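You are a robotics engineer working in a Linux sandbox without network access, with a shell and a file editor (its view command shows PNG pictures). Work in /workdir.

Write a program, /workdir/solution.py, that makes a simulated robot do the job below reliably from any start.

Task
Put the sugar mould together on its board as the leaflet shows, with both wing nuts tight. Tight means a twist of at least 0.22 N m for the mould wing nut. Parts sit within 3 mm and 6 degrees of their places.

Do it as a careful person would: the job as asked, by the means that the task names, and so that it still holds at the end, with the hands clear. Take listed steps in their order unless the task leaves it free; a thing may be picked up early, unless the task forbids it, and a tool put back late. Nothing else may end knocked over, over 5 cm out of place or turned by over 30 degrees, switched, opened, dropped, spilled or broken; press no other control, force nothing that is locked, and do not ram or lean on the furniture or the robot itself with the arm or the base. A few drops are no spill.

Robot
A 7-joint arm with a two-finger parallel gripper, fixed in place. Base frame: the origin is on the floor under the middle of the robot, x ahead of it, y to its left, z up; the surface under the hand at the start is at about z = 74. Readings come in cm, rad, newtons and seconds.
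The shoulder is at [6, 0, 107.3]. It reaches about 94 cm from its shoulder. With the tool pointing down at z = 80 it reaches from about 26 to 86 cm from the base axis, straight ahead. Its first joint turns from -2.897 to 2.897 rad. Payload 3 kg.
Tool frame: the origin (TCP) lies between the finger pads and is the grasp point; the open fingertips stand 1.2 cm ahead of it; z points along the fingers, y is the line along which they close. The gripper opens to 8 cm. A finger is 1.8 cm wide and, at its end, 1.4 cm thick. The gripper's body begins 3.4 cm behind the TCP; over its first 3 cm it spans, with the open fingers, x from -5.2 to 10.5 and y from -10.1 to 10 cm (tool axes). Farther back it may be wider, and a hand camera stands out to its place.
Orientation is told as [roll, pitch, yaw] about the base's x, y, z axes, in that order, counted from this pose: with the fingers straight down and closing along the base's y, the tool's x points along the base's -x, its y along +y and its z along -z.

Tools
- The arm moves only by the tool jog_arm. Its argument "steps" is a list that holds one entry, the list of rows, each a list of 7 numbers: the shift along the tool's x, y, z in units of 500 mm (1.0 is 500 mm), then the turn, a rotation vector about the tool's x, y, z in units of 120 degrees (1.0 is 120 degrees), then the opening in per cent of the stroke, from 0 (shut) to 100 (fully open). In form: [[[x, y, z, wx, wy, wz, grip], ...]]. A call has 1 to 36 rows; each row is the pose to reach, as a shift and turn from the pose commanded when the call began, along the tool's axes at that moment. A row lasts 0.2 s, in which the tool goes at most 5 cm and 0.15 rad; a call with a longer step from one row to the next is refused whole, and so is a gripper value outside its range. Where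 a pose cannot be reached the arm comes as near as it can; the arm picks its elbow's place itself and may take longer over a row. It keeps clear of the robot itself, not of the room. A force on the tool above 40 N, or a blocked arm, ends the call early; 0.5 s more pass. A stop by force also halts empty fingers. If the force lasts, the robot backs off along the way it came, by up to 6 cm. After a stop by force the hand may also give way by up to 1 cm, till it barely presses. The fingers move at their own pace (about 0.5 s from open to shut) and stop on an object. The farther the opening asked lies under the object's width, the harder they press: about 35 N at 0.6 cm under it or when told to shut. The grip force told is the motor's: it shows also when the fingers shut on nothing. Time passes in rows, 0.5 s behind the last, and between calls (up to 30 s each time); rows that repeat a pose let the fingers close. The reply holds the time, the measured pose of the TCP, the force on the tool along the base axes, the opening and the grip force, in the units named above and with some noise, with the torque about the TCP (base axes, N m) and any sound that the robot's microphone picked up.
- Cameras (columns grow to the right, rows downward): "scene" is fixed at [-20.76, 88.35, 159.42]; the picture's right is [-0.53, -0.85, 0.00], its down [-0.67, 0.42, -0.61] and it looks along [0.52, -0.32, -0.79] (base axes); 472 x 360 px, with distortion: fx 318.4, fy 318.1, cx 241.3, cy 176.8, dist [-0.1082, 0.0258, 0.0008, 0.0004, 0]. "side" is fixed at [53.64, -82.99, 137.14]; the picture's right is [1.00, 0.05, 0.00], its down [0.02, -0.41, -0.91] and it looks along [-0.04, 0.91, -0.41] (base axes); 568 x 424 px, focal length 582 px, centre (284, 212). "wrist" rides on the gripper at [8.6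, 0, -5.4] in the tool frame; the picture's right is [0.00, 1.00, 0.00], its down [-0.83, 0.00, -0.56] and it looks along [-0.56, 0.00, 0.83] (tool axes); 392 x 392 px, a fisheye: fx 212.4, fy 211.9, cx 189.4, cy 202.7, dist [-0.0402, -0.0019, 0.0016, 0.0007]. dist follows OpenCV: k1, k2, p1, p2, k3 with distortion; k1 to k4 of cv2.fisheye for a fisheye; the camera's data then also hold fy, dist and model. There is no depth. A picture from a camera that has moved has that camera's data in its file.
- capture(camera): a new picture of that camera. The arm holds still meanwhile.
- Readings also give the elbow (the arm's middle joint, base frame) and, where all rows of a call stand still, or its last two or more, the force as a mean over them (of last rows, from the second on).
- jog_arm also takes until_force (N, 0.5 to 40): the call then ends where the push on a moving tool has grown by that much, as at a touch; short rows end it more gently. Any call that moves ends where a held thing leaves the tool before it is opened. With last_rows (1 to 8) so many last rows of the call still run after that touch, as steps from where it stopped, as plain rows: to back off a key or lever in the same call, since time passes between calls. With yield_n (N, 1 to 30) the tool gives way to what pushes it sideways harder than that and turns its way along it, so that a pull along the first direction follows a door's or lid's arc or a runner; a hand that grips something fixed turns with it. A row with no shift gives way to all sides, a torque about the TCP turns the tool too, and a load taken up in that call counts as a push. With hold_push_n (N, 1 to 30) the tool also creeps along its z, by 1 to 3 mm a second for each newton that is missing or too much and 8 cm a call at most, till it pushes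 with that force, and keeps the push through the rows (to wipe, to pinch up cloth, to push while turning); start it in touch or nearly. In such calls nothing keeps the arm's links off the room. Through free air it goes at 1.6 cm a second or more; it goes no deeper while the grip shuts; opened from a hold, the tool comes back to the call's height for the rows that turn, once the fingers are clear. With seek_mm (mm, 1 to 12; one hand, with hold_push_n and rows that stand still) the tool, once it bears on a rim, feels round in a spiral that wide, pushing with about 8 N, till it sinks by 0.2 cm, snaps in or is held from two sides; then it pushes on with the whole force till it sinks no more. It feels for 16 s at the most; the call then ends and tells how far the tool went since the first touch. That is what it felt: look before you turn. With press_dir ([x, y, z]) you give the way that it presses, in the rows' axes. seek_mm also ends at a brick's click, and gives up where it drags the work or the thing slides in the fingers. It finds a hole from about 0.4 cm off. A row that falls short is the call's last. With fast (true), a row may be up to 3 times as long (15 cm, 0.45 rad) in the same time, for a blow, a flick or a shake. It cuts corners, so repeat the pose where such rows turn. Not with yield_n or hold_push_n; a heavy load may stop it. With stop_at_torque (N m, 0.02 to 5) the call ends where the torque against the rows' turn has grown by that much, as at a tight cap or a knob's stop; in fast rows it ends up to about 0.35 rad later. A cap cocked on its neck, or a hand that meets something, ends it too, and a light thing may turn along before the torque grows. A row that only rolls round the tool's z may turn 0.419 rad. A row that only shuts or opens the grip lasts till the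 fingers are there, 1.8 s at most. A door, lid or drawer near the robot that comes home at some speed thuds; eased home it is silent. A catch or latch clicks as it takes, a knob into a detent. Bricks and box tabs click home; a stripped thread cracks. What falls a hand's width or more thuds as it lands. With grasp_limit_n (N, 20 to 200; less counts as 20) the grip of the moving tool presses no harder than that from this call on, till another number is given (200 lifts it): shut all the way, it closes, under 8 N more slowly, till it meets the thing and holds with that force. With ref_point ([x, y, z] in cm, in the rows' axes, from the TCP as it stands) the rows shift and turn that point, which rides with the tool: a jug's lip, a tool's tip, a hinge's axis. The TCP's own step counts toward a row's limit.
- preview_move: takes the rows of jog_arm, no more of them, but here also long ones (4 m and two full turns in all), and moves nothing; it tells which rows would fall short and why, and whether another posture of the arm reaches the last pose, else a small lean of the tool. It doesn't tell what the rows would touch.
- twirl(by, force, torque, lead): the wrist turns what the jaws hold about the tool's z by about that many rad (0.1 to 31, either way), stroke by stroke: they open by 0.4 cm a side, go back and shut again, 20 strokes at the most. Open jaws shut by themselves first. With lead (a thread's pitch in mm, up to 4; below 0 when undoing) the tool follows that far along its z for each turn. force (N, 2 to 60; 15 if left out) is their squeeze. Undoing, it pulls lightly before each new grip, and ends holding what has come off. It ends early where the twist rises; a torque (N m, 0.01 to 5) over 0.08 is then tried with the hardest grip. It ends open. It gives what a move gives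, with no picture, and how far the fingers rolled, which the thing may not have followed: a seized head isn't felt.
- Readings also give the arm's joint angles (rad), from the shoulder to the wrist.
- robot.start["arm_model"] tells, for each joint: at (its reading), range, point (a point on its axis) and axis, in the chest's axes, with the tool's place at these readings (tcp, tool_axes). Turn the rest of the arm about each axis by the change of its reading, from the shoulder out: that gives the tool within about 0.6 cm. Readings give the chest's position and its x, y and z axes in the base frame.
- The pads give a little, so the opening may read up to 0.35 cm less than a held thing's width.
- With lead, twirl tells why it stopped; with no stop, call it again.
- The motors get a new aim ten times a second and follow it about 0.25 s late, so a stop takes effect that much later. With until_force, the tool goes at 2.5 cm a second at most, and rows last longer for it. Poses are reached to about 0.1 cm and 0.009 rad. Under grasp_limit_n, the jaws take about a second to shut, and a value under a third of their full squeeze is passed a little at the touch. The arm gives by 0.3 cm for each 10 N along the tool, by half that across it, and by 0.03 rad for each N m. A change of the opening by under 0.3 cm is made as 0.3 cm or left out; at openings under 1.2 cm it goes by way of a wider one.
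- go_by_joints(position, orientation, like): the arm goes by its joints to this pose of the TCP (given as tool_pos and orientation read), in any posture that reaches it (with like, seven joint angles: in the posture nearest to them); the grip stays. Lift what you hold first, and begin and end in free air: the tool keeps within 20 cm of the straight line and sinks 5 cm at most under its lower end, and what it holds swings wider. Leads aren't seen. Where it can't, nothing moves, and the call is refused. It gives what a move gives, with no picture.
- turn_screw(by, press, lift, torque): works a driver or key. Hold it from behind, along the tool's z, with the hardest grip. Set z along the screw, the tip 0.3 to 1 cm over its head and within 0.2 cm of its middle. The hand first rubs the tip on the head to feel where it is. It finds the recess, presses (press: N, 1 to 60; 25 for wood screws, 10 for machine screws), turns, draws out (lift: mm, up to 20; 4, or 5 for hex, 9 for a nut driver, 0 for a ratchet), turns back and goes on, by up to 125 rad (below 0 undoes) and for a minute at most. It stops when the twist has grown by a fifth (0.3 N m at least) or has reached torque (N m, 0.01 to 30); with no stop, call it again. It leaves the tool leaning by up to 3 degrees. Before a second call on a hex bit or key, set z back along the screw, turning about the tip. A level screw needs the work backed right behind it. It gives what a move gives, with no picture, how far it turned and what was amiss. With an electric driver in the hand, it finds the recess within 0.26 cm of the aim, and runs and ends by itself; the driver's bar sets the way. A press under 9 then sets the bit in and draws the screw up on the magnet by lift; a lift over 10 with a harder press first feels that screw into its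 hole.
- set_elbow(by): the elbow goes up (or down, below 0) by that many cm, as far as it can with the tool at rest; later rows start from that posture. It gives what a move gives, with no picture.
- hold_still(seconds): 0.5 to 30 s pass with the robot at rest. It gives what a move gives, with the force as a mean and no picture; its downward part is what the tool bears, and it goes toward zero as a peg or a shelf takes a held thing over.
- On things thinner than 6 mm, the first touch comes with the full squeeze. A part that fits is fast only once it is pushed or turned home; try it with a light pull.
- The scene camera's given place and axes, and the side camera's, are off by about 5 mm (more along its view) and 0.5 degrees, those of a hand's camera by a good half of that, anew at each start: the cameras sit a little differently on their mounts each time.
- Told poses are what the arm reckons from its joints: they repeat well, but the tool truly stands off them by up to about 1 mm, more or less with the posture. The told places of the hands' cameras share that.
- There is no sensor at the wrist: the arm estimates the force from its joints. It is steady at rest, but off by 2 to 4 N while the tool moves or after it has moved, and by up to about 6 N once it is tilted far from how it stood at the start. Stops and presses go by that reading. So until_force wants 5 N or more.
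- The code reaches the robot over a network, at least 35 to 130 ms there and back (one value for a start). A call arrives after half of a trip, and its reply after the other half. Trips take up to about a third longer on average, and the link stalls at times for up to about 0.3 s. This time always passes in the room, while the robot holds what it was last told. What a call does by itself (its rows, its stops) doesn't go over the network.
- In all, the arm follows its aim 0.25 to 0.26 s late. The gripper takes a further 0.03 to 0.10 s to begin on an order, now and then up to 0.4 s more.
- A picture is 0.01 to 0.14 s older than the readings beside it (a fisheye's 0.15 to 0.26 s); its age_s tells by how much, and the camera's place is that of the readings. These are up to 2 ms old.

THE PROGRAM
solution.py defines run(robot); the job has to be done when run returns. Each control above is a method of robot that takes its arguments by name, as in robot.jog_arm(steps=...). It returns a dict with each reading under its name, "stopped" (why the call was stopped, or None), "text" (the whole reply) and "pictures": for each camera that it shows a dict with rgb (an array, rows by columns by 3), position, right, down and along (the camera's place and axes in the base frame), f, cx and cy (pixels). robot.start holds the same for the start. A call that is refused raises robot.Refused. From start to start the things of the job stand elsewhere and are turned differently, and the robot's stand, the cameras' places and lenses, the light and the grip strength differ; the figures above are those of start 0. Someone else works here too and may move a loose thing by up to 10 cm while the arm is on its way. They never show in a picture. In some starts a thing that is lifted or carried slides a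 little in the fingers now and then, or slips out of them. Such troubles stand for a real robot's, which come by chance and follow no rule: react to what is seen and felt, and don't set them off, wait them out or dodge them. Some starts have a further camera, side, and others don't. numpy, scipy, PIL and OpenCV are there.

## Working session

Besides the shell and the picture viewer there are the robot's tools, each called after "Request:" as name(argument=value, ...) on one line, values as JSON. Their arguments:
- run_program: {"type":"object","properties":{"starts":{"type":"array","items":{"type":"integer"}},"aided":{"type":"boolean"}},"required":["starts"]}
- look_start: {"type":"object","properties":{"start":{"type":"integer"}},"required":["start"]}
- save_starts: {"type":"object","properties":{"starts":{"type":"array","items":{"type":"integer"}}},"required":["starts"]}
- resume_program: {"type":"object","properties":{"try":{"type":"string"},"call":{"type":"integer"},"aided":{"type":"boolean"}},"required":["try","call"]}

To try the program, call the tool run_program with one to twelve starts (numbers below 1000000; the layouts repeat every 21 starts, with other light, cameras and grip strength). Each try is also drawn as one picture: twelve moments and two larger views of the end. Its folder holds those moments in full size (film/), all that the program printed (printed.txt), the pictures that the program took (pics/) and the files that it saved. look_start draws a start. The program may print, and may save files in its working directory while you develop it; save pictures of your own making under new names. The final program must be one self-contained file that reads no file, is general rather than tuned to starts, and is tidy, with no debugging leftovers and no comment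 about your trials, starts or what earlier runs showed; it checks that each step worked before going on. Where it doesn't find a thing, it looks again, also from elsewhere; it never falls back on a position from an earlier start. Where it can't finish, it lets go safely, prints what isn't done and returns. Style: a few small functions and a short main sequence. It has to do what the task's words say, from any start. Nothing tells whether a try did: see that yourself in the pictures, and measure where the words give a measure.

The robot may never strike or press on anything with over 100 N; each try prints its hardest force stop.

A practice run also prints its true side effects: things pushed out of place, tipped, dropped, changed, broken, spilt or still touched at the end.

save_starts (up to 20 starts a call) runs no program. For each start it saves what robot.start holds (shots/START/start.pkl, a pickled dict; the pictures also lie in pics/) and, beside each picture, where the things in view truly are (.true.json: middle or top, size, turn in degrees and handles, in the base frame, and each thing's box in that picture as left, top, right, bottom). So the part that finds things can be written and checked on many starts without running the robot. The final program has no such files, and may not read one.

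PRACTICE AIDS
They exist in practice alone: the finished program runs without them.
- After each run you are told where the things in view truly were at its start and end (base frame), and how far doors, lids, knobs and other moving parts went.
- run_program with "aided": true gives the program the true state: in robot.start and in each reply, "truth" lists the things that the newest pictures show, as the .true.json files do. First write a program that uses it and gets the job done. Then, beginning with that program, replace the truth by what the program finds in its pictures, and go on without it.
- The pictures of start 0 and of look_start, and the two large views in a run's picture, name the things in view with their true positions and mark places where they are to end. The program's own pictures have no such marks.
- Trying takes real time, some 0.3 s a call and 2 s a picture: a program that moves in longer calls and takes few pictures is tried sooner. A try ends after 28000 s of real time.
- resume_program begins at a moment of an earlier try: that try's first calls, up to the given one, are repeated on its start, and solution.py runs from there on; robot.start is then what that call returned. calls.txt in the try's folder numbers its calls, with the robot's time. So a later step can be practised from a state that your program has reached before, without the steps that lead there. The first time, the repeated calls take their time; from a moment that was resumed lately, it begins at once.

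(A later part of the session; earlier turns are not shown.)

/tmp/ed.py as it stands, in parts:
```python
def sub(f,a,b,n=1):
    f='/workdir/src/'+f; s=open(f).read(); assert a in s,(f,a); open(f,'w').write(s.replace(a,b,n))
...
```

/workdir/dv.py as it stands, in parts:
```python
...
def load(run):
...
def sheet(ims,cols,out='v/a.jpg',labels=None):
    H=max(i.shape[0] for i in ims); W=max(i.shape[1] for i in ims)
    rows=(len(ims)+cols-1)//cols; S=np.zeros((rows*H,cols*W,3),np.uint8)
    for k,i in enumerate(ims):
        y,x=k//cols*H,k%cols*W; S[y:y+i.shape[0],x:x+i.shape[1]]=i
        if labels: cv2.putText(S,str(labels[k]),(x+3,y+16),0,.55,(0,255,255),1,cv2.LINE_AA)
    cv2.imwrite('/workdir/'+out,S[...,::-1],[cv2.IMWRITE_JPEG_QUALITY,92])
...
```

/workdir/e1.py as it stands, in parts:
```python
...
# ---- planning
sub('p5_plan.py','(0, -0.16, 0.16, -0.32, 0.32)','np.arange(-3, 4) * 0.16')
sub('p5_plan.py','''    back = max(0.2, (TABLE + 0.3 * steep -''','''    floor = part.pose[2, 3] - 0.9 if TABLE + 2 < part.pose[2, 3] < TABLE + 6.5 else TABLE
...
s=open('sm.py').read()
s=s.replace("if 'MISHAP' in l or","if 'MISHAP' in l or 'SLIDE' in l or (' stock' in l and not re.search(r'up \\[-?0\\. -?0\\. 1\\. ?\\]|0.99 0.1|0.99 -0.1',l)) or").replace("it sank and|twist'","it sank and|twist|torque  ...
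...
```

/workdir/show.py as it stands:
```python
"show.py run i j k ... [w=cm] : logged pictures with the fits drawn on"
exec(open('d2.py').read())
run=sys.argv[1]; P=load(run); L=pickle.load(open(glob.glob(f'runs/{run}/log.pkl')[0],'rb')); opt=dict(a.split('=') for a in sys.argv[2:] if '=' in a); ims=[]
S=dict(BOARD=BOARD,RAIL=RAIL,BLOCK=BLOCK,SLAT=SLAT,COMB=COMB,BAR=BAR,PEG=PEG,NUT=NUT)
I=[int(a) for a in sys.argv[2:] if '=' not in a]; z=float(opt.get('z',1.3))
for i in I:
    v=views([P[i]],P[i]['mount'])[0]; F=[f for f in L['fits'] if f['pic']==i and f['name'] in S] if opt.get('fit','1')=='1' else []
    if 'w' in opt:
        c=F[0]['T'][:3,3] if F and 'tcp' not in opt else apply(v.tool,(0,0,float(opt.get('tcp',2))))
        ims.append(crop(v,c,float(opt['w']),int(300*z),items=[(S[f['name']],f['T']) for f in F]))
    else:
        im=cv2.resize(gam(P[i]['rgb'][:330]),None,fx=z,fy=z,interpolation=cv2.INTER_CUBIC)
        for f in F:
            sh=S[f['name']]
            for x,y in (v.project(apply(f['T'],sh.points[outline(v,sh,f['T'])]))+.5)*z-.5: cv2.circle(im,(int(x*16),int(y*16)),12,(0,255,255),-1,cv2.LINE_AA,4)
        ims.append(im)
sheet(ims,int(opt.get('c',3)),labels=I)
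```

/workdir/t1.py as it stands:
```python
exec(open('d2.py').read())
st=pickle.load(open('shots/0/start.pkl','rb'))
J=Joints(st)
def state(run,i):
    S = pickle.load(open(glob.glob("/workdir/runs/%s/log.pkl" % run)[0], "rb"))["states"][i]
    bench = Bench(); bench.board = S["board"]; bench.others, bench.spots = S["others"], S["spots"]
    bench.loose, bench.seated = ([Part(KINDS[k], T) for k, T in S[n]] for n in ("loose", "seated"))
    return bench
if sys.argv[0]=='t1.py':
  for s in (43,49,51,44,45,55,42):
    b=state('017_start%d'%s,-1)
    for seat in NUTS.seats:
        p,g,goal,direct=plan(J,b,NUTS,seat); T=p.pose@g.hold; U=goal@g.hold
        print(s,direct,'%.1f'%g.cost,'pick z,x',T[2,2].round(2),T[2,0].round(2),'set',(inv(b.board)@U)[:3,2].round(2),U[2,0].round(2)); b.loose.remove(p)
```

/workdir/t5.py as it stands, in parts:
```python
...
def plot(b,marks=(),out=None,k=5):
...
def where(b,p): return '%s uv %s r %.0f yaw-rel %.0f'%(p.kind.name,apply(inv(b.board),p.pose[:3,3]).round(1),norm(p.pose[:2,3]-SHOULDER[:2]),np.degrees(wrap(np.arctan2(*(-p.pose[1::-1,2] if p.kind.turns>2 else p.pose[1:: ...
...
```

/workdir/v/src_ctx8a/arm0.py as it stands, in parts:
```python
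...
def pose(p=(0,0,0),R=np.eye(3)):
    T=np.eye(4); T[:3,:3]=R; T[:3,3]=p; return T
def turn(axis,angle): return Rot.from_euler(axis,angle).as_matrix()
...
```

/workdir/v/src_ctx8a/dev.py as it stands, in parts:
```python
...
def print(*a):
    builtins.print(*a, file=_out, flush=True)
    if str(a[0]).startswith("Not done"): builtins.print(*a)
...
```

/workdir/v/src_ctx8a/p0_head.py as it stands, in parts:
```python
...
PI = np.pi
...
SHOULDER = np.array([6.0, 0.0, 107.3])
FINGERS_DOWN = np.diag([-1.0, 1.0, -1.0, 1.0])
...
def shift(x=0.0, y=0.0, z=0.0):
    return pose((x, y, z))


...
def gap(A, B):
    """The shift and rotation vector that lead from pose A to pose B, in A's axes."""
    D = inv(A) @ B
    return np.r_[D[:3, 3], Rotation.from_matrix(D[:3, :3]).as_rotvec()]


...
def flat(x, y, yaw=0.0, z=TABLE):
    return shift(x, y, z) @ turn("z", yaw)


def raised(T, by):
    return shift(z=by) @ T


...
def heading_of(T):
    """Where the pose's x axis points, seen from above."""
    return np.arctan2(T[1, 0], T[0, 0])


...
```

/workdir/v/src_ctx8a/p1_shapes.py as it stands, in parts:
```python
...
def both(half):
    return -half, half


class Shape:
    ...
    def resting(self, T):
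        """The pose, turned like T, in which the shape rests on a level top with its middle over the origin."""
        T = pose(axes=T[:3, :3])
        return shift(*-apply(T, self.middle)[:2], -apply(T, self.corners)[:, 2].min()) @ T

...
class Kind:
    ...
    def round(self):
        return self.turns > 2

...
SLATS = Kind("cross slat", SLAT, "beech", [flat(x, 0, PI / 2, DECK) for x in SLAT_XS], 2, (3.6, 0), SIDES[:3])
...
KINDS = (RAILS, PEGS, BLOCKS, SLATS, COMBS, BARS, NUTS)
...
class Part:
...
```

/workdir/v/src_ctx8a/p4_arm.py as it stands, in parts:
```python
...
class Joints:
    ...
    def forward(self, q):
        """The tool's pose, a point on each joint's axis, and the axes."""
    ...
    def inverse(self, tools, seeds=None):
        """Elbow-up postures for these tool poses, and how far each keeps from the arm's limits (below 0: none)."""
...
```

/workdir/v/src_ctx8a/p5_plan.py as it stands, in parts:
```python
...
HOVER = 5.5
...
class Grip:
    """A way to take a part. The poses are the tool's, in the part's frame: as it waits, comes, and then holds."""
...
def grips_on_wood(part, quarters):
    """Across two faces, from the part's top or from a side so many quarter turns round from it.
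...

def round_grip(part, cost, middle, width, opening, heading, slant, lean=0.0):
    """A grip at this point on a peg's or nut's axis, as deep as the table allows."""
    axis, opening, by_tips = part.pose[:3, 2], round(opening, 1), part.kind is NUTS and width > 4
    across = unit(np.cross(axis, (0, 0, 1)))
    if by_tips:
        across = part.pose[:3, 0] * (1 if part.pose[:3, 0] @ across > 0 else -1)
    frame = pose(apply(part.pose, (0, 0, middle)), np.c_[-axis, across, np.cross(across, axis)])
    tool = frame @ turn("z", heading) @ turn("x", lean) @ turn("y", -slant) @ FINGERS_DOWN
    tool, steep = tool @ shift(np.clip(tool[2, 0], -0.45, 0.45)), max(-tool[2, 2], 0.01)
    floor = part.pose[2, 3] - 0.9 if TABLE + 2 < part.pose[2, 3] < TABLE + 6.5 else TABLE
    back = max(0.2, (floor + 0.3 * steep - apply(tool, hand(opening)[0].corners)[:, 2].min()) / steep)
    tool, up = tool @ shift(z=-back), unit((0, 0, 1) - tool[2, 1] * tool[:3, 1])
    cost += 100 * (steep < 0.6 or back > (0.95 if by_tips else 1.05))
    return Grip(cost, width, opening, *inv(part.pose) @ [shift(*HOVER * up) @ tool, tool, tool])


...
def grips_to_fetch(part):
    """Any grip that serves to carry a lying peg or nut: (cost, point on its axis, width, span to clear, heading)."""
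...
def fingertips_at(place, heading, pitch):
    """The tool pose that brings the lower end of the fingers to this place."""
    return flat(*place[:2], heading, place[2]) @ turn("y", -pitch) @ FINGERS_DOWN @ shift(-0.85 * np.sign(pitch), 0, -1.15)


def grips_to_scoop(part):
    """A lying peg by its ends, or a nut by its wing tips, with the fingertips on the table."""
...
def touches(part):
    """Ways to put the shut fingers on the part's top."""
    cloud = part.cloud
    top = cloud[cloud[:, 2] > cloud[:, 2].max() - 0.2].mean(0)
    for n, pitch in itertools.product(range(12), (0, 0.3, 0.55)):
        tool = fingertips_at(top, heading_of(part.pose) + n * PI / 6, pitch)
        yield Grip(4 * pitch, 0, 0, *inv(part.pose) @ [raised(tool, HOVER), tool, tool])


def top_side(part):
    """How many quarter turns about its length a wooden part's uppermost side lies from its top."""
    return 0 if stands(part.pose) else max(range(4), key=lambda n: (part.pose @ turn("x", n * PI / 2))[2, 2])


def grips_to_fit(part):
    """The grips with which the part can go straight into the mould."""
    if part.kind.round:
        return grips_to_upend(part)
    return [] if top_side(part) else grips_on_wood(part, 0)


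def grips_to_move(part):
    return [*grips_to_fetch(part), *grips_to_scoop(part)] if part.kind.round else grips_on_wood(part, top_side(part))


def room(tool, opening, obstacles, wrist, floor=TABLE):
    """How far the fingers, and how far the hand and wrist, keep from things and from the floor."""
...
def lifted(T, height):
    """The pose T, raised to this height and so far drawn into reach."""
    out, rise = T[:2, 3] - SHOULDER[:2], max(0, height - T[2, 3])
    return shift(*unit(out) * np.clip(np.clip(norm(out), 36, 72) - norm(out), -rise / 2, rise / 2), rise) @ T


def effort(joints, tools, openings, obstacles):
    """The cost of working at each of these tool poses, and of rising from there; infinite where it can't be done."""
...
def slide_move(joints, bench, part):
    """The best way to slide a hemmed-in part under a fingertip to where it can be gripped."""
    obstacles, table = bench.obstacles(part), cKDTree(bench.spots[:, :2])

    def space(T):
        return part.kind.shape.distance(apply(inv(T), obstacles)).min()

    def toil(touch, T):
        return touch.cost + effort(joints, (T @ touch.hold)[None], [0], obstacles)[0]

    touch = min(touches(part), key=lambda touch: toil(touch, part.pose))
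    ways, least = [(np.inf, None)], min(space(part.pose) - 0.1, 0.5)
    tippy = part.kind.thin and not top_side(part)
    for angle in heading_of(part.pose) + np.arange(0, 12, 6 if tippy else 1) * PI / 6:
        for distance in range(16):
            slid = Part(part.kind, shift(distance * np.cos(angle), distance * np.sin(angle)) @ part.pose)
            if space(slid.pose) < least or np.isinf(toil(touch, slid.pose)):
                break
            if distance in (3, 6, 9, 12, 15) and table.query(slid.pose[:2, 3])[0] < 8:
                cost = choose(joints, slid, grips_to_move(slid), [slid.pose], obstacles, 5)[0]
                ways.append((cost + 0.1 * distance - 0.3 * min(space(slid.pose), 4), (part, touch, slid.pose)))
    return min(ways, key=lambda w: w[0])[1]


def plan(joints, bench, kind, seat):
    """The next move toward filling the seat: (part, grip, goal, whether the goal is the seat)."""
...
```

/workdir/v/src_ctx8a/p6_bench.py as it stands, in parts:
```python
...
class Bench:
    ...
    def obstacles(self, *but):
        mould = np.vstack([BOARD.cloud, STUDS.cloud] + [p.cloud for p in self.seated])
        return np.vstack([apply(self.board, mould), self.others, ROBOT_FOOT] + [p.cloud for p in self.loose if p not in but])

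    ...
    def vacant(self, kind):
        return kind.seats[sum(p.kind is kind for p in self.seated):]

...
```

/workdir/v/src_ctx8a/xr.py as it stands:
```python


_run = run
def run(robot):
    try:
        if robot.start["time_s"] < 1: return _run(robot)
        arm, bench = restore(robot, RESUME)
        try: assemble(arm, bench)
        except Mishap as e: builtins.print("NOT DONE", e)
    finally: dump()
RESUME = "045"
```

```bash
cd /workdir && cat t12.py t5.py; sed -n 205,226p runs/049_start95/log.txt | cut -c1-200; python show.py 049_start102 94 137 fit=1 c=2
```

```text
"t12.py RUN:time ... : offline plan from the logged state nearest after that time"
exec(open('t1.py').read())
def trace(*a): pass
for a in sys.argv[1:]:
    r,t=a.split(':'); SS=pickle.load(open(glob.glob("runs/%s/log.pkl"%r)[0],"rb"))["states"]; i=min(range(len(SS)),key=lambda i:abs(SS[i]['t']-float(t))); b=state(r,i)
    kind=[k for k in KINDS if b.vacant(k)][0]; t0=time.time()
    try:
        p,g,goal,direct=plan(J,b,kind,b.vacant(kind)[0]); T=p.pose@g.hold; U=goal@g.hold
        print(a,i,kind.name,'direct' if direct else 'relay' if g.width else 'SLIDE','cost %.1f w %.1f'%(g.cost,g.width),'at',apply(inv(b.board),p.pose[:3,3]).round(1),'r %.0f'%norm(p.pose[:2,3]-SHOULDER[:2]),'pick z',T[:3,2].round(2),'set',U[:3,3].round(1),U[:3,2].round(2),'%.1fs'%(time.time()-t0))
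    except Mishap as e: print(a,i,e,[(apply(inv(b.board),p.pose[:3,3]).round(1),'r %.0f'%norm(p.pose[:2,3]-SHOULDER[:2])) for p in b.loose if p.kind is kind])
exec(open('t1.py').read())
def plot(b,marks=(),out=None,k=5):
    im=np.full((70*k,140*k,3),40,np.uint8); Bi=inv(b.board)
    def dots(P,c):
        for x,y,z in apply(Bi,P): 
            u,v=int((x+70)*k),int((42-y)*k)
            if 0<=u<140*k and 0<=v<70*k: im[v:v+2,u:u+2]=c
    dots(b.spots,(0,80,0)); dots(b.obstacles(),(170,170,170))
    for p in b.loose: dots(p.cloud,(255,255,0) if p.kind.round else (255,120,60))
    for r in (30,80): dots(np.array([(6+r*np.cos(a),r*np.sin(a),74) for a in np.arange(0,6.3,.02)]),(80,80,255))
    for P in marks: dots(P,(0,255,255))
    return im
def where(b,p): return '%s uv %s r %.0f yaw-rel %.0f'%(p.kind.name,apply(inv(b.board),p.pose[:3,3]).round(1),norm(p.pose[:2,3]-SHOULDER[:2]),np.degrees(wrap(np.arctan2(*(-p.pose[1::-1,2] if p.kind.turns>2 else p.pose[1::-1,0]))-bearing(p.pose[:3,3]))))
if sys.argv[0]=='t5.py':
  ims=[]
  for r in sys.argv[1:]:
    r,i=r.split(':'); b=state(r,int(i)); ims.append(plot(b)); print(r,*[where(b,p) for p in b.loose if p.kind.round],sep='\n  ')
  sheet(ims,2,labels=sys.argv[1:])
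    #88 locate_mould MOULD 0.71 [-0.    0.    0.04] [-1  1  1]
    down -0.01 [ 0.01  0.02 -0.01  0.07 -4.8  -1.7 ]
    #89 locate_mould MOULD 0.69 [-0.    0.    0.07] [1 0 1]
    #89 inspect SLAT 0.94 [-0.08 -0.02 -0.01] [ 0  0 -1]
    seat [-0.08 -0.02 -0.01  0.06  0.2  -1.24] 0.00 1.00 0.94
cross slat cost 1.4 t 767.2 direct w 0.79 2.3 [ 1.  -0.   2.7] [-0.39  0.   -0.92] call 487
    #90 approach SLAT 0.90 [-0.01  0.    0.02] [ 1 -1  1]
    reached [-0.   -0.04  0.  ] [-1.4, 1.3, -0.4]
    #91 take SLAT 0.46 [-0.01 -0.01 -0.01] [ 1  0 -1]
    #92 check_hold SLAT 0.51 [-0.09  0.07 -0.02] [ -4  17 -13]
    #92 check_hold SLAT 0.37 [-0.2   0.03  0.02] [ -1 115 -11]
    #92 check_hold SLAT 0.57 [ 0.01 -0.1   0.21] [16 29 -2]
    #92 check_hold SLAT 0.21 [ 0.01  0.01 -0.  ] [-1  0 -2]
    #92 locate_mould MOULD 0.72 [0.06 0.06 0.01] [ 1  1 -1]
    #93 check_hold SLAT 0.41 [-0.39 -0.03 -0.05] [  2  52 -13]
    #93 check_hold SLAT 0.46 [-0.14 -0.01 -0.11] [ 0 -5 -2]
    #93 check_hold SLAT 0.58 [-0.06 -0.17  0.24] [25 18 12]
    #93 check_hold SLAT 0.56 [ 0. -0.  0.] [1 0 1]
    #93 locate_mould MOULD 0.72 [0.06 0.03 0.01] [0 1 0]
    #94 check_hold SLAT 0.36 [-0.44 -0.02 -0.03] [  4  52 -12]
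    #94 check_hold SLAT 0.49 [-0.13 -0.   -0.12] [ 1 -8  1]
    #94 check_hold SLAT 0.56 [ 0.18 -0.18  0.24] [16 14 13]
```

View /workdir/v/a.jpg

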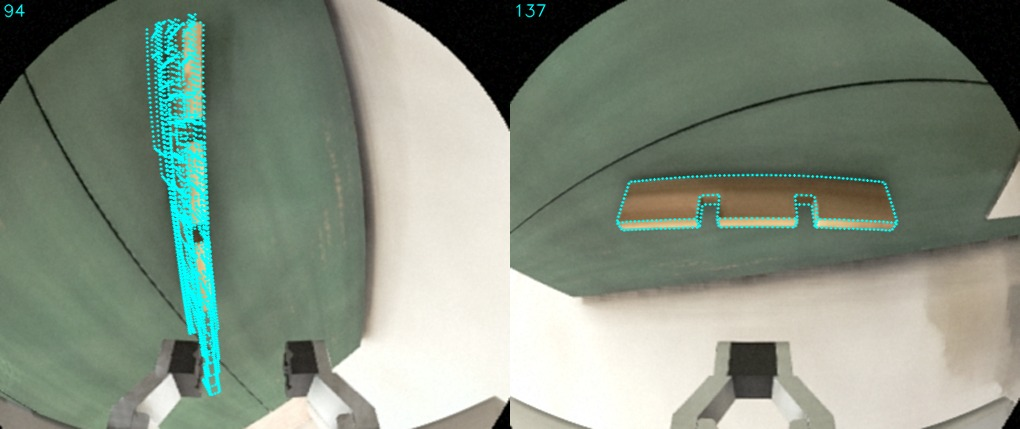

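```bash
cd /workdir && cat t1.py | head -30; python - <<'E'
import sys
sys.argv=['x']
exec(open('t5.py').read())
SS=pickle.load(open("runs/049_start102/log.pkl","rb"))["states"]
print([(i,s['t']) for i,s in enumerate(SS)])
b=state('049_start102',len(SS)-1)
sheet([plot(b,k=7)],1,labels=['102'])
print([where(b,p) for p in b.loose])
E
```

```text
exec(open('d2.py').read())
st=pickle.load(open('shots/0/start.pkl','rb'))
J=Joints(st)
def state(run,i):
    S = pickle.load(open(glob.glob("/workdir/runs/%s/log.pkl" % run)[0], "rb"))["states"][i]
    bench = Bench(); bench.board = S["board"]; bench.others, bench.spots = S["others"], S["spots"]
    bench.loose, bench.seated = ([Part(KINDS[k], T) for k, T in S[n]] for n in ("loose", "seated"))
    return bench
if sys.argv[0]=='t1.py':
  for s in (43,49,51,44,45,55,42):
    b=state('017_start%d'%s,-1)
    for seat in NUTS.seats:
        p,g,goal,direct=plan(J,b,NUTS,seat); T=p.pose@g.hold; U=goal@g.hold
        print(s,direct,'%.1f'%g.cost,'pick z,x',T[2,2].round(2),T[2,0].round(2),'set',(inv(b.board)@U)[:3,2].round(2),U[2,0].round(2)); b.loose.remove(p)
[(0, 84.0), (1, 151.3), (2, 191.3), (3, 240.2), (4, 295.0), (5, 343.9), (6, 385.1), (7, 433.5), (8, 497.7), (9, 540.1), (10, 610.1), (11, 646.3), (12, 679.9), (13, 716.6), (14, 1004.1), (15, 1210.4), (16, 1422.2)]
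['wing nut uv [53.6 14.4  0.8] r 79 yaw-rel -119', 'clamp bar uv [ 10.9 -15.9  -0. ] r 36 yaw-rel -86', 'long comb uv [-36.4  -3.2   0.4] r 68 yaw-rel -44', 'long comb uv [-50.7   1.8  -0. ] r 82 yaw-rel -44', 'wing nut uv [ 8.5 15.7  0.8] r 68 yaw-rel -68', 'clamp bar uv [-11.3 -17.4   0.1] r 42 yaw-rel -125', 'cross slat uv [30.4 33.7  0.2] r 88 yaw-rel 82']
```

View /workdir/v/a.jpg

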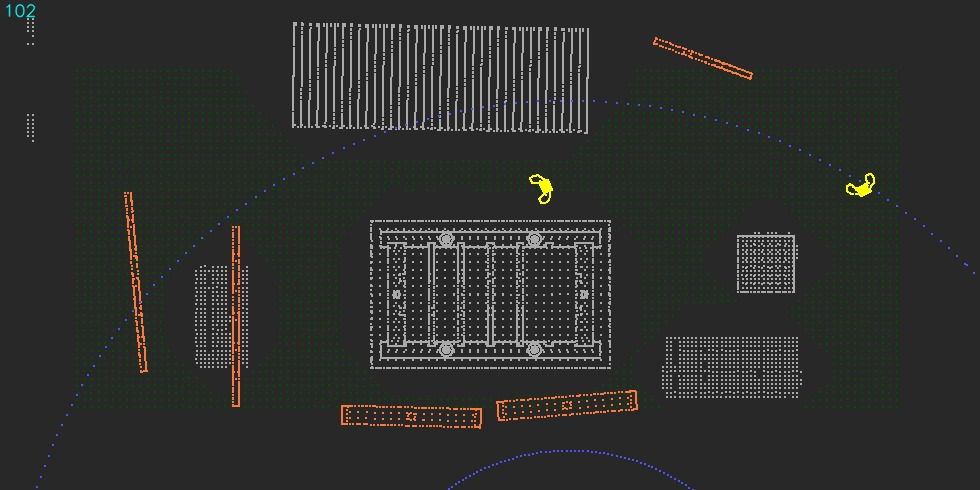

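View /workdir/runs/049_start102/film.png

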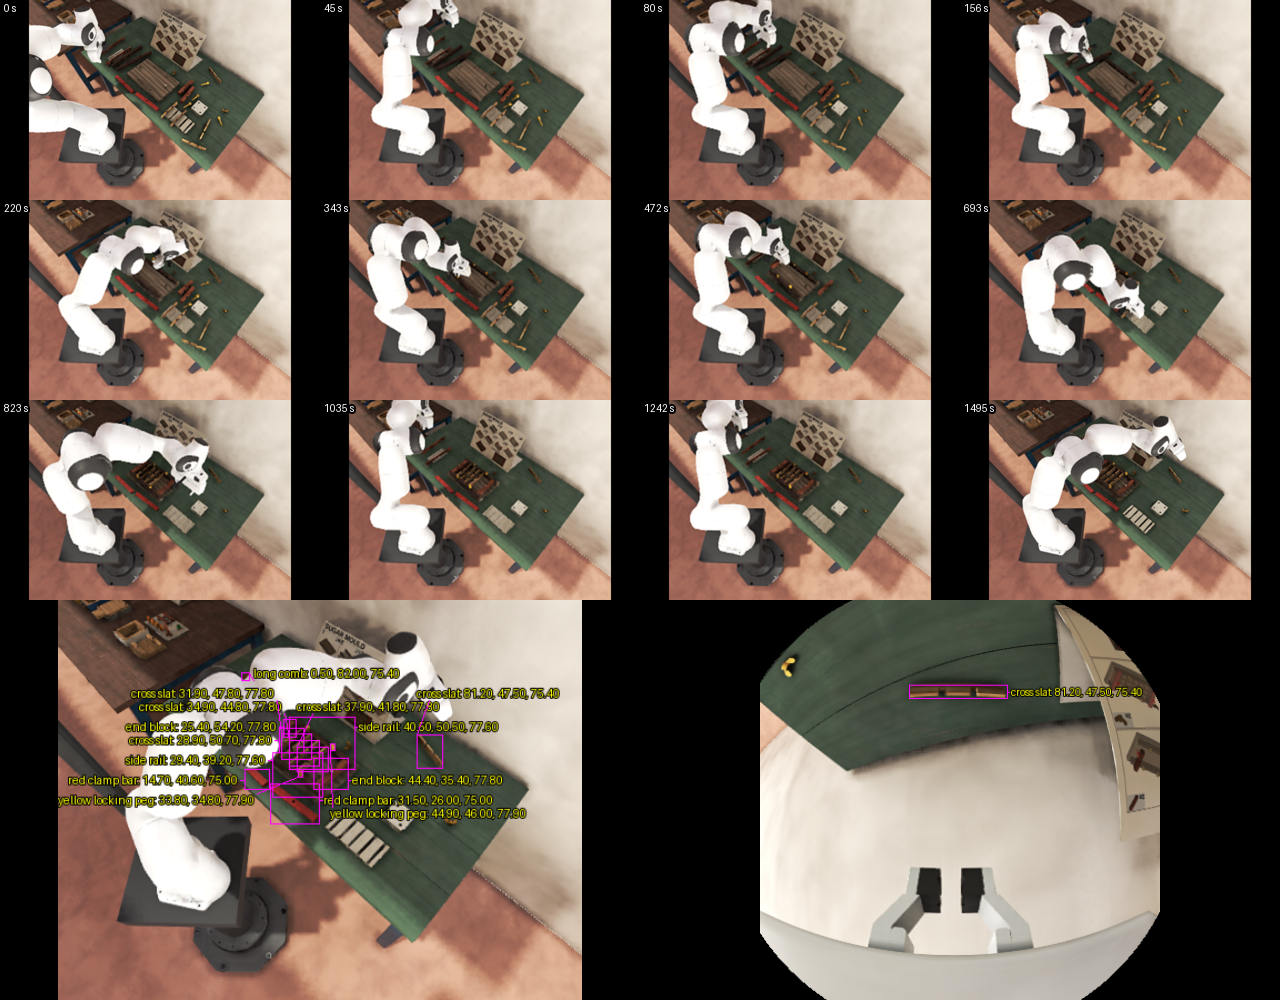

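```bash
cd /workdir && python show.py 049_start95 90 91 92 93 94 95 fit=0 c=3 z=1.3
```

```text
(no output)
```

View /workdir/v/a.jpg

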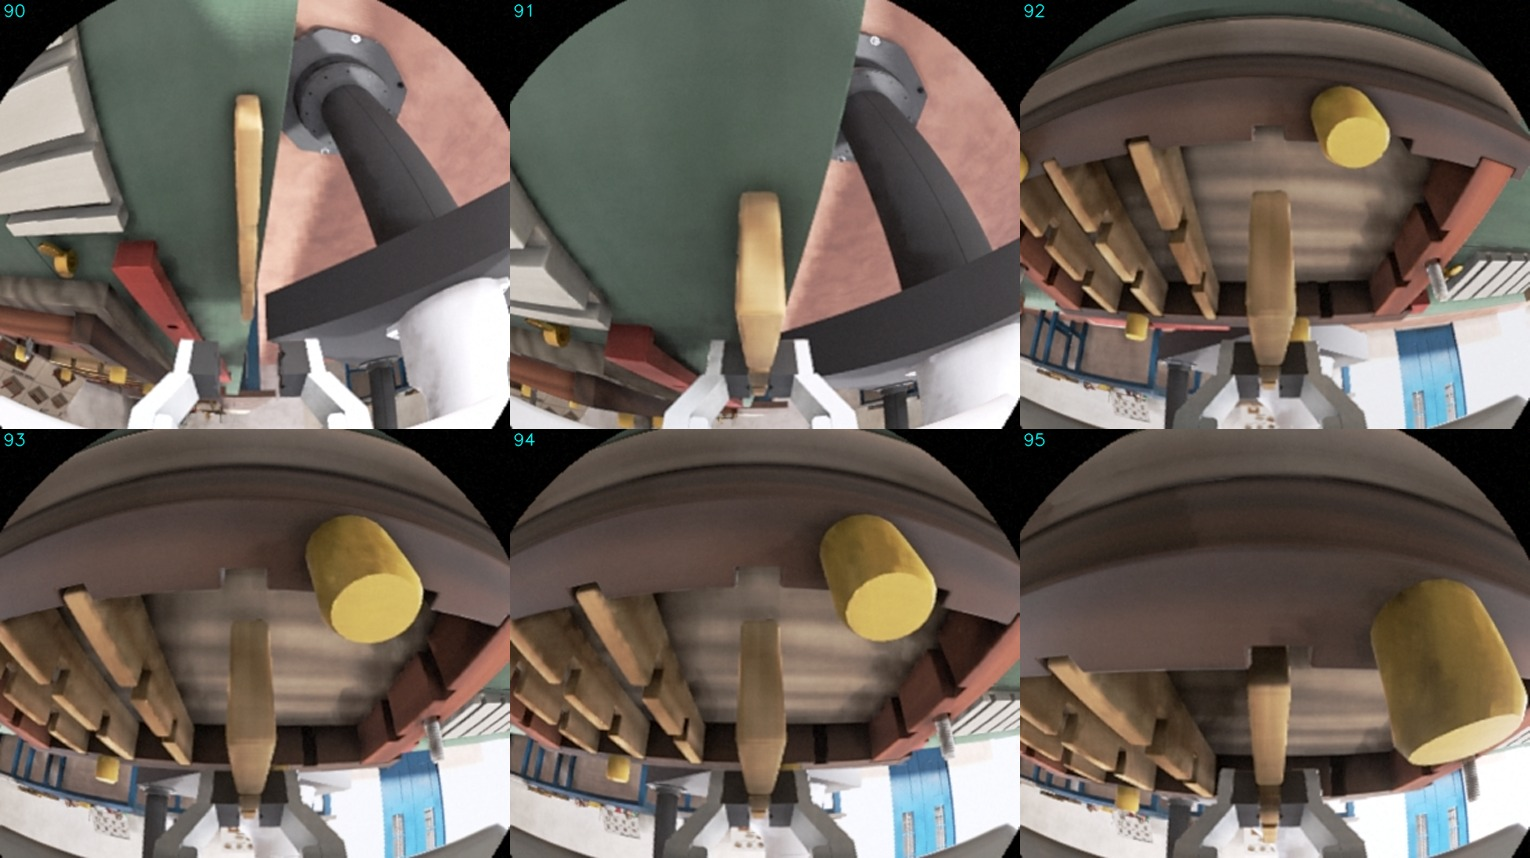

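```bash
cd /workdir && python - <<'E'
exec(open('ed.py').read())
sub('p5_plan.py','''def round_grip(part,''','''def grips_to_twist(part):
    """A thin part that lies crosswise at the end of the reach: the fingers come askew, and turn it as they shut."""
    _, half, top = part.kind.shape.high
    for x, end, skew, pitch, lean in itertools.product(both(1.0), (0, PI), (-0.9, -0.6, 0.6, 0.9), (-0.4, 0.6, 0.8),
                                                       np.arange(-2, 3) * 0.15):
        over = shift(x, 0, top - 0.3) @ turn("z", end)
        hold, askew = (turn("yxz", angles) @ FINGERS_DOWN for angles in ((-pitch, 0, 0), (-pitch, lean, skew)))
        opening = round(2.6 + 3.2 * abs(skew) + 2 * abs(lean), 1)
        yield Grip(4 + abs(skew) + 6 * abs(lean), 2 * half, opening, raised(over, HOVER) @ askew, over @ askew, over @ hold)


def round_grip(part,''')
sub('p5_plan.py','''    return [*grips_to_fetch(part), *grips_to_scoop(part)] if part.kind.round else grips_on_wood(part, top_side(part))
''','''    if part.kind.round:
        return [*grips_to_fetch(part), *grips_to_scoop(part)]
    twists = part.kind.thin and part.pose[2, 2] > 0.9 and norm(part.pose[:2, 3] - SHOULDER[:2]) > 82
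    return [*grips_on_wood(part, top_side(part)), *(grips_to_twist(part) if twists else [])]
''')
sub('p5_plan.py','(0, 0.3, 0.55)):\n        tool = fingertips_at(top','(0, 0.3, 0.55, 0.8)):\n        tool = fingertips_at(top')
E
cat ed.py; sh mk.sh src/dev.py src/xr.py; cat > t23.py <<'E'
"reach map: for each kind, r and relative heading, which move is planned"
exec(open('t1.py').read())
def trace(*a): pass
b0=state('049_start102',13)
for kind in [eval(k) for k in sys.argv[1:]]:
  for r in (84,86,87,88,89,90):
    row=[]
    for rel in (0,30,60,90,120,150):
        b=state('049_start102',13); az=np.radians(25)
        b.seated=[p for p in b.seated if KINDS.index(p.kind)<KINDS.index(kind)]
        T=flat(6+r*np.cos(az),r*np.sin(az),az+np.radians(rel))@kind.shape.resting(kind.rests[0])
        b.loose=[Part(kind,T)]
        try:
            p,g,goal,direct=plan(J,b,kind,kind.seats[0]); sk=gap(g.hold,g.come)[3:]
            row.append('%s%4.1f/%.1f'%('D' if direct else 'R' if g.width else 'S',g.cost,g.opening))
        except Mishap as e: row.append('   --    ')
    print(kind.name,r,*row,flush=True)
E
time python t23.py SLATS
```

```text
def sub(f,a,b,n=1):
    f='/workdir/src/'+f; s=open(f).read(); assert a in s,(f,a); open(f,'w').write(s.replace(a,b,n))
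def between(f,a,b,new):
    f='/workdir/src/'+f; s=open(f).read(); i=s.index(a); j=s.index(b,i) if b else len(s); open(f,'w').write(s[:i]+new+s[j:])
cross slat 84 D 1.0/2.3 D 1.4/2.3 D 1.8/2.3 D 3.5/2.9 D 1.8/2.3 D 1.4/2.3
cross slat 86 D 1.4/2.3 D 1.4/2.3 D 3.7/2.6 D 5.1/3.2 D 3.7/2.6 D 1.4/2.3
cross slat 87 D 1.4/2.3 D 1.8/2.3 D 4.6/2.9 D 5.1/3.2 D 4.6/2.9 D 1.8/2.3
cross slat 88 D 1.8/2.3 D 1.8/2.3 D 5.3/2.9 S 2.2/0.0 D 5.3/2.9 D 1.8/2.3
cross slat 89 D 1.8/2.3 D 2.5/2.3 D 5.7/2.9    --     D 5.7/2.9 D 2.5/2.3
cross slat 90 D 2.3/2.3 R 2.7/2.3 D 6.9/3.2    --     D 6.9/3.2 R 2.7/2.3
real	7m45.357s
user	11m42.533s
sys	0m43.403s
```

```bash
cd /workdir && cat > t24.py <<'E'
exec(open('t1.py').read())
def trace(*a): pass
kind=SLATS
for r in (88,89,90):
    b=state('049_start102',13); az=np.radians(25)
    T=flat(6+r*np.cos(az),r*np.sin(az),az+np.radians(90))@kind.shape.resting(kind.rests[0])
    p=Part(kind,T); b.loose=[p]; G=list(grips_to_twist(p)); tools=np.array([T@g.come for g in G]); ob=b.obstacles(p)
    q,m=J.inverse(tools); m5=J.inverse(raised(tools,5),q)[1]; m14=J.inverse([lifted(U,U[2,3]+14) for U in tools],q)[1]; w=J.forward(q)[1][:,5]
    e=effort(J,tools,[g.opening for g in G],ob)
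    print(r,(m>0.03).sum(),np.isfinite(e).sum())
    for i in np.argsort(-m)[:8]:
        out=np.array([np.cos(az),np.sin(az),0])
        print('  m %.2f %.2f %.2f'%(m[i],m5[i],m14[i]),np.array(room(tools[i],G[i].opening,ob,w[i])),'out %.2f'%(tools[i][:3,2]@out),'camup %.2f'%tools[i][2,0],q[i],'%.1f %.1f'%(G[i].cost,e[i]))
E
time python t24.py
```

```text
88 12 0
  m 0.24 0.41 0.10 [-0.281 -2.156] out 0.69 camup -0.69 [ 0.418  1.455 -0.03   0.711 -0.979  0.306  1.639] 6.7 inf
  m 0.24 0.42 0.82 [-0.281 -2.156] out 0.69 camup -0.69 [ 0.457  1.455  0.024  0.71   0.988  0.308 -1.641] 6.7 inf
  m 0.23 0.38 0.09 [-0.281 -2.156] out 0.69 camup -0.69 [ 0.445  1.456 -0.028  0.704 -0.989  0.329  1.664] 6.7 inf
  m 0.23 0.42 0.84 [-0.281 -2.156] out 0.69 camup -0.69 [ 0.43   1.456  0.023  0.704  0.997  0.33  -1.666] 6.7 inf
  m 0.23 0.43 0.79 [-0.276  0.09 ] out 0.59 camup -0.54 [ 0.447  1.455  0.01   0.704  0.418  0.366 -1.1  ] 6.7 inf
  m 0.23 0.43 0.77 [-0.276  0.09 ] out 0.59 camup -0.54 [ 0.426  1.455 -0.011  0.703 -0.415  0.366  1.099] 6.7 inf
  m 0.22 0.42 0.81 [-0.276  0.09 ] out 0.59 camup -0.54 [ 0.423  1.458  0.01   0.693  0.444  0.381 -1.142] 6.7 inf
  m 0.22 0.42 0.72 [-0.276  0.09 ] out 0.59 camup -0.54 [ 0.451  1.459 -0.012  0.693 -0.441  0.381  1.141] 6.7 inf
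89 0 0
  m -0.04 0.32 0.15 [-0.281 -2.156] out 0.69 camup -0.69 [ 0.432  1.627 -0.03   0.426 -0.759  0.391  1.416] 6.7 inf
  m -0.04 0.31 0.13 [-0.281 -2.156] out 0.69 camup -0.69 [ 0.458  1.624 -0.032  0.426 -0.777  0.409  1.451] 6.7 inf
  m -0.04 0.32 0.84 [-0.281 -2.156] out 0.69 camup -0.69 [ 0.442  1.627  0.024  0.426  0.767  0.392 -1.418] 6.7 inf
  m -0.04 0.31 0.86 [-0.281 -2.156] out 0.69 camup -0.69 [ 0.416  1.624  0.027  0.426  0.785  0.409 -1.452] 6.7 inf
  m -1.00 -1.00 -1.00 [-0.214  1.741] out -0.47 camup 0.37 [ 0.433  1.55  -0.001  0.2   -0.026  1.763 -0.737] 6.7 inf
  m -1.00 -0.30 -1.00 [-0.276  0.09 ] out 0.59 camup -0.54 [ 0.41   1.636  0.016  0.373  0.329  0.514 -1.03 ] 6.7 inf
  m -1.00 -1.00 -1.00 [1.051 4.673] out -0.31 camup 0.39 [ 0.481  1.552 -0.005  0.226 -0.199  1.604 -0.619] 4.9 inf
  m -1.00 -1.00 -1.00 [-0.214  1.741] out -0.14 camup 0.37 [ 0.526  1.563 -0.009  0.257 -0.403  1.459 -0.465] 6.7 inf
90 0 0
  m -1.00 -1.00 -1.00 [-0.214  1.741] out -0.14 camup 0.37 [ 0.525  1.566 -0.009  0.251 -0.4    1.457 -0.469] 6.7 inf
  m -1.00 -1.00 -1.00 [0.418 3.326] out -0.22 camup 0.39 [ 0.503  1.558 -0.007  0.236 -0.294  1.526 -0.549] 5.8 inf
  m -1.00 -1.00 -1.00 [1.051 4.673] out -0.31 camup 0.39 [ 0.48   1.553 -0.005  0.221 -0.197  1.601 -0.62 ] 4.9 inf
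  m -1.00 -1.00 -1.00 [0.418 3.326] out -0.39 camup 0.39 [ 0.457  1.552 -0.003  0.207 -0.108  1.679 -0.682] 5.8 inf
  m -1.00 -1.00 -1.00 [-0.214  1.741] out -0.47 camup 0.37 [ 0.433  1.549 -0.001  0.2   -0.026  1.758 -0.737] 6.7 inf
  m -1.00 -1.00 0.85 [-0.276  0.09 ] out 0.59 camup -0.54 [ 0.417  1.475  0.013  0.656  0.38   0.394 -1.083] 6.7 inf
  m -1.00 -1.00 0.84 [0.353 0.241] out 0.52 camup -0.56 [ 0.395  1.506  0.017  0.553  0.458  0.574 -1.072] 5.8 inf
  m -1.00 -1.00 -1.00 [0.986 0.442] out 0.44 camup -0.56 [ 0.362  1.559  0.049  0.432  0.465  0.737 -1.02 ] 4.9 inf
real	0m2.414s
user	0m2.178s
sys	0m0.142s
```

```bash
cd /workdir && ls shots | tr '\n' ' '; ls runs | grep -E "start(18|39|60|81)$"; python - <<'E'
import json,glob,numpy as np
for d in sorted(glob.glob('shots/*'),key=lambda s:int(s.split('/')[1])):
    T={}
    for f in glob.glob(d+'/pics/*.true.json'):
        J=json.load(open(f)); L=J if isinstance(J,list) else J.get('things',J)
        for t in L:
            m=t.get('middle') or t.get('top')
            if m: T[(t['name'],tuple(m))]=t
    far=[(np.hypot(m[0]-6,m[1]),n,m,t.get('turn')) for (n,m),t in T.items()]
    far.sort(reverse=True)
    print(d,[('%.1f'%r,n[-8:],m,tu, '%.0f'%np.degrees(np.arctan2(m[1],m[0]-6))) for r,n,m,tu in far[:3] if r>82])
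E
```

```text
0 1 10 11 12 13 14 15 16 17 18 19 2 3 4 5 6 7 8 9 007_start18
shots/0 []
shots/1 []
shots/2 []
shots/3 []
shots/4 []
shots/5 []
shots/6 []
shots/7 []
shots/8 []
shots/9 []
shots/10 []
shots/11 []
shots/12 []
shots/13 []
shots/14 []
shots/15 []
shots/16 []
shots/17 []
shots/18 []
shots/19 []
```

```bash
cd /workdir && find shots/18 -type f | head; f=$(find shots/18 -name "*scene*.true.json" | head -1); head -c 900 $f
```

```text
shots/18/start.pkl
shots/18/pics/000_wrist.true.json
shots/18/pics/000_scene.png
shots/18/pics/000_side.true.json
shots/18/pics/000_wrist.json
shots/18/pics/000_scene.json
shots/18/pics/000_scene.true.json
shots/18/pics/000_wrist.png
shots/18/pics/000_side.json
shots/18/pics/000_side.png
{"time_s": 0.0, "things": [{"name": "side rail", "centre": [20.2, 63.0, 75.6], "size": [31.2, 2.2, 3.2], "yaw": 35.0, "tilt": 0, "foot_top_z": [74.0, 77.2], "box": [150, 191, 232, 239]}, {"name": "end block", "centre": [58.5, 36.8, 75.4], "size": [2.4, 14.7, 2.8], "yaw": -45.0, "tilt": 0, "foot_top_z": [74.0, 76.8], "box": [195, 104, 230, 121]}, {"name": "long comb", "centre": [0.5, 82.0, 75.4], "size": [25.6, 0.8, 2.8], "yaw": 50.0, "tilt": 0, "foot_top_z": [74.0, 76.8], "box": [118, 281, 200, 305]}, {"name": "red clamp bar", "centre": [14.7, 40.6, 75.0], "size": [2.6, 19.8, 2.0], "yaw": 43.0, "tilt": 0, "foot_top_z": [74.0, 76.0], "box": [243, 176, 267, 228]}, {"name": "side rail", "centre": [14.1, 68.6, 75.6], "size": [31.2, 2.2, 3.2], "yaw": 46.0, "tilt": 0, "foot_top_z": [74.0, 77.2], "box": [137, 219, 228, 255]}, {"name": "end block", "centre": [59.3, 30.9, 75.4], "size": [2.4, 14.
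```

```bash
cd /workdir && python - <<'E'
import json,glob,numpy as np
for d in sorted(glob.glob('shots/*'),key=lambda s:int(s.split('/')[1])):
    T={}
    for f in glob.glob(d+'/pics/*.true.json'):
        for t in json.load(open(f))['things']: T[(t['name'],tuple(t['centre']))]=t
    far=sorted([(np.hypot(m[0]-6,m[1]),n,m,(t['yaw']+90*(t['size'][1]>t['size'][0])-np.degrees(np.arctan2(m[1],m[0]-6))+90)%180-90) for (n,m),t in T.items()],reverse=True)
    print(d,['%s r %.1f rel %.0f'%(n.split()[-1],r,tu) for r,n,m,tu in far[:4] if r>81])
E
```

```text
shots/0 ['peg r 82.8 rel 81']
shots/1 ['block r 85.4 rel -67']
shots/2 ['slat r 82.8 rel -46']
shots/3 []
shots/4 ['comb r 82.3 rel -71']
shots/5 []
shots/6 ['comb r 82.3 rel -72', 'comb r 81.8 rel -58']
shots/7 ['rail r 86.4 rel -58', 'comb r 83.7 rel -49']
shots/8 ['comb r 82.1 rel -42']
shots/9 []
shots/10 ['slat r 88.6 rel 9', 'block r 87.1 rel -23']
shots/11 []
shots/12 ['peg r 85.2 rel 51']
shots/13 []
shots/14 []
shots/15 []
shots/16 []
shots/17 ['comb r 83.7 rel -70']
shots/18 ['slat r 88.9 rel 83', 'comb r 82.2 rel -44']
shots/19 ['peg r 81.6 rel 20']
```

```bash
cd /workdir && cat > t24.py <<'E'
exec(open('t1.py').read())
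def trace(*a): pass
az=np.radians(25); out=np.array([np.cos(az),np.sin(az),0])
rs=np.arange(85,91,.1)
for skew in (0.6,0.9,1.1):
  for pitch in (-1.0,-0.8,-0.6,0.6):
    row=[]
    for lean in (0,0.15,0.3,.45):
        best=(0,)
        for end,s,l in itertools.product((0,PI),both(skew),both(lean)):
            tools=np.array([flat(6+r*out[0],r*out[1],az+PI/2+end,76.5)@turn("yxz",(-pitch,l,s))@FINGERS_DOWN for r in rs])
            if tools[0][:3,2]@out<0.2: continue
            q,m=J.inverse(tools); ok=np.flatnonzero(m>0.03)
            if len(ok):
                i=ok[-1]; w=J.forward(q)[1][:,5]
                best=max(best,(rs[i],*room(tools[i],5.5,np.empty((0,3)),w[i]),m[i]))
        row.append(' '.join('%5.1f'%x for x in best[:3]))
    print(skew,pitch,*row,sep=' | ')
E
time python t24.py
```

```text
0.6 | -1.0 |  85.4   1.0   0.5 |  86.4   0.4   0.2 |  87.3  -0.1  -0.3 |  87.9  -0.6  -1.8
0.6 | -0.8 |  85.2   1.0   1.9 |  86.6   0.4   1.5 |  87.6  -0.2   0.4 |  88.4  -0.7  -1.1
0.6 | -0.6 |   0.0 |  86.3   0.4   2.7 |  87.6  -0.2   1.1 |  88.5  -0.7  -0.4
0.6 | 0.6 |   0.0 |  86.3   0.4   0.2 |  87.6  -0.2   0.1 |  88.5  -0.7  -0.4
0.9 | -1.0 |  88.0   1.0   0.5 |  88.5   0.4   0.2 |  88.7  -0.1  -0.3 |  88.7  -0.6  -1.8
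0.9 | -0.8 |  87.6   1.0   1.9 |  88.3   0.4   1.5 |  88.8  -0.2   0.4 |  89.0  -0.7  -1.1
0.9 | -0.6 |  86.6   1.0   3.3 |  87.7   0.4   2.7 |  88.5  -0.2   1.1 |  89.0  -0.7  -0.4
0.9 | 0.6 |  86.7   1.0   0.4 |  87.7   0.4   0.2 |  88.5  -0.2   0.1 |  89.0  -0.7  -0.4
1.1 | -1.0 |  88.7   1.0   0.5 |  88.8   0.4   0.2 |  88.6  -0.1  -0.3 |  88.7  -0.6  -1.8
1.1 | -0.8 |  88.5   1.0   1.9 |  88.9   0.4   1.5 |  89.1  -0.2   0.4 |  89.2  -0.7  -1.1
1.1 | -0.6 |  87.5   1.0   3.3 |  88.2   0.4   2.7 |  88.7  -0.2   1.1 |  89.0  -0.7  -0.4
1.1 | 0.6 |  87.6   1.0   0.4 |  88.2   0.4   0.2 |  88.7  -0.2   0.1 |  89.0  -0.7  -0.4
real	0m4.959s
user	0m5.103s
sys	0m0.048s
```

```bash
cd /workdir && cp v/src_ctx8a/p5_plan.py src/ && python - <<'E'
exec(open('ed.py').read())
sub('p5_plan.py','(0, 0.3, 0.55)):\n        tool = fingertips_at(top','(0, 0.3, 0.5, 0.7)):\n        tool = fingertips_at(top')
sub('p5_plan.py','''    """The best way to slide a hemmed-in part under a fingertip to where it can be gripped."""
''','''    """The best way to slide a part under a fingertip to where it can be gripped. A thin one only goes about lengthwise."""
''')
sub('p5_plan.py','''    tippy = part.kind.thin and not top_side(part)
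    for angle in heading_of(part.pose) + np.arange(0, 12, 6 if tippy else 1) * PI / 6:
''','''    lengthwise = np.add.outer((0, PI), (0, -0.2, 0.2)).ravel()
    for angle in heading_of(part.pose) + (lengthwise if part.kind.thin and not top_side(part) else np.arange(12) * PI / 6):
''')
sub('xr.py','RESUME = "045"','RESUME = "049_start102"')
E
sh mk.sh src/dev.py src/xr.py; grep -n -B1 -A6 SLIDE runs/049_start94/log.txt runs/048_start87/log.txt | grep -E "SLIDE|slid|stock|!!" | cut -c1-220; cat > t24.py <<'E'
exec(open('t1.py').read())
def trace(*a): pass
for i in (13,14):
    b=state('049_start102',i); p=[p for p in b.loose if p.kind is SLATS][0]
    p.pose=flat(81.2,47.5,np.radians(115)); t0=time.time()
    p,g,goal,direct=plan(J,b,SLATS,b.vacant(SLATS)[0]); print(g.cost,g.width,(goal-p.pose)[:3,3],norm(goal[:2,3]-SHOULDER[:2]),(p.pose@g.hold)[:3,2],time.time()-t0)
E
python t24.py
```

```text
runs/049_start94/log.txt:398:wing nut cost 0.0 t 1263.3 SLIDE w 0 0 [0.03 1.89 0.7 ] [-0.01 -1.   -0.  ] call 806
runs/049_start94/log.txt-407-    stock wing nut [ 1.73 15.88  0.82] up [0.26 0.97 0.  ]
runs/049_start94/log.txt:408:wing nut cost 0.0 t 1360.9 SLIDE w 0 0 [0.79 1.73 0.82] [-0.26 -0.97 -0.  ] call 866
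runs/049_start94/log.txt-410-    !! t=1403.5 stopped in row 7: the force on the tool changed by as much as was aske [] [-0.9, 2.5, 3.2] 0.0
runs/049_start94/log.txt-411-    slid [0.5, 5.0, 5.2] [ 0.92 -2.74  0.29] [ 0.85 -2.82 -0.  ]
runs/049_start94/log.txt-412-    stock wing nut [ 4.06 16.68  0.8 ] up [0.2  0.98 0.04]
runs/048_start87/log.txt:21:locking peg cost 1.2 t 1511.8 SLIDE w 0 0 [0.45 2.2  1.16] [ 0.3  -0.95 -0.1 ] call 49
runs/048_start87/log.txt-24-    stock locking peg [ -7.96 -12.41   0.77] up [-0.    0.99  0.11]
runs/048_start87/log.txt:25:locking peg cost 1.2 t 1613.1 SLIDE w 0 0 [0.45 2.2  1.16] [ 0.3  -0.95 -0.11] call 110
runs/048_start87/log.txt-27-    !! t=1658.5 stopped in row 8: the force on the tool changed by as much as was aske [] [1.6, -0.4, 1.3] 0.0
runs/048_start87/log.txt-28-    slid [3.5, -0.6, 0.6] [-3.06  0.28 -0.28] [-2.99  0.25  0.  ]
runs/048_start87/log.txt-29-    stock locking peg [ -8.09 -12.44   0.79] up [-0.    0.99  0.11]
runs/048_start87/log.txt:30:locking peg cost 1.2 t 1719.8 SLIDE w 0 0 [0.46 2.2  1.26] [ 0.3  -0.95 -0.11] call 172
runs/048_start87/log.txt-32-    !! t=1764.9 stopped in row 7: the force on the tool changed by as much as was aske [] [2.4, -0.7, 2.6] 0.0
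runs/048_start87/log.txt-33-    slid [2.6, -0.3, -0.1] [-2.65 -1.48 -0.31] [-2.62 -1.45  0.  ]
runs/048_start87/log.txt-34-    stock locking peg [ -8.   -12.93   0.79] up [-0.    0.99  0.11]
runs/048_start87/log.txt:35:locking peg cost 0.0 t 1828.1 SLIDE w 0 0 [-0.01  2.    1.23] [ 0.   -0.99 -0.11] call 234
runs/048_start87/log.txt-37-    !! t=1872.9 stopped in row 7: the force on the tool passed its limit at 40 N (the  [] [1.3, -1.2, -0.8] 0.0
runs/048_start87/log.txt-38-    slid [2.2, -1.4, 0.1] [-11.99   0.36  -0.33] [-11.98   0.3   -0.  ]
runs/048_start87/log.txt-39-    stock locking peg [ -8.89 -16.79   0.83] up [-0.    0.99  0.12]
2.8 0 [-1.268  2.719  0.   ] 89.37506564813278 [ 0.584  0.272 -0.765] 70.63684320449829
2.8 0 [-1.268  2.719  0.   ] 89.37506564813278 [ 0.584  0.272 -0.765] 63.343960762023926
```

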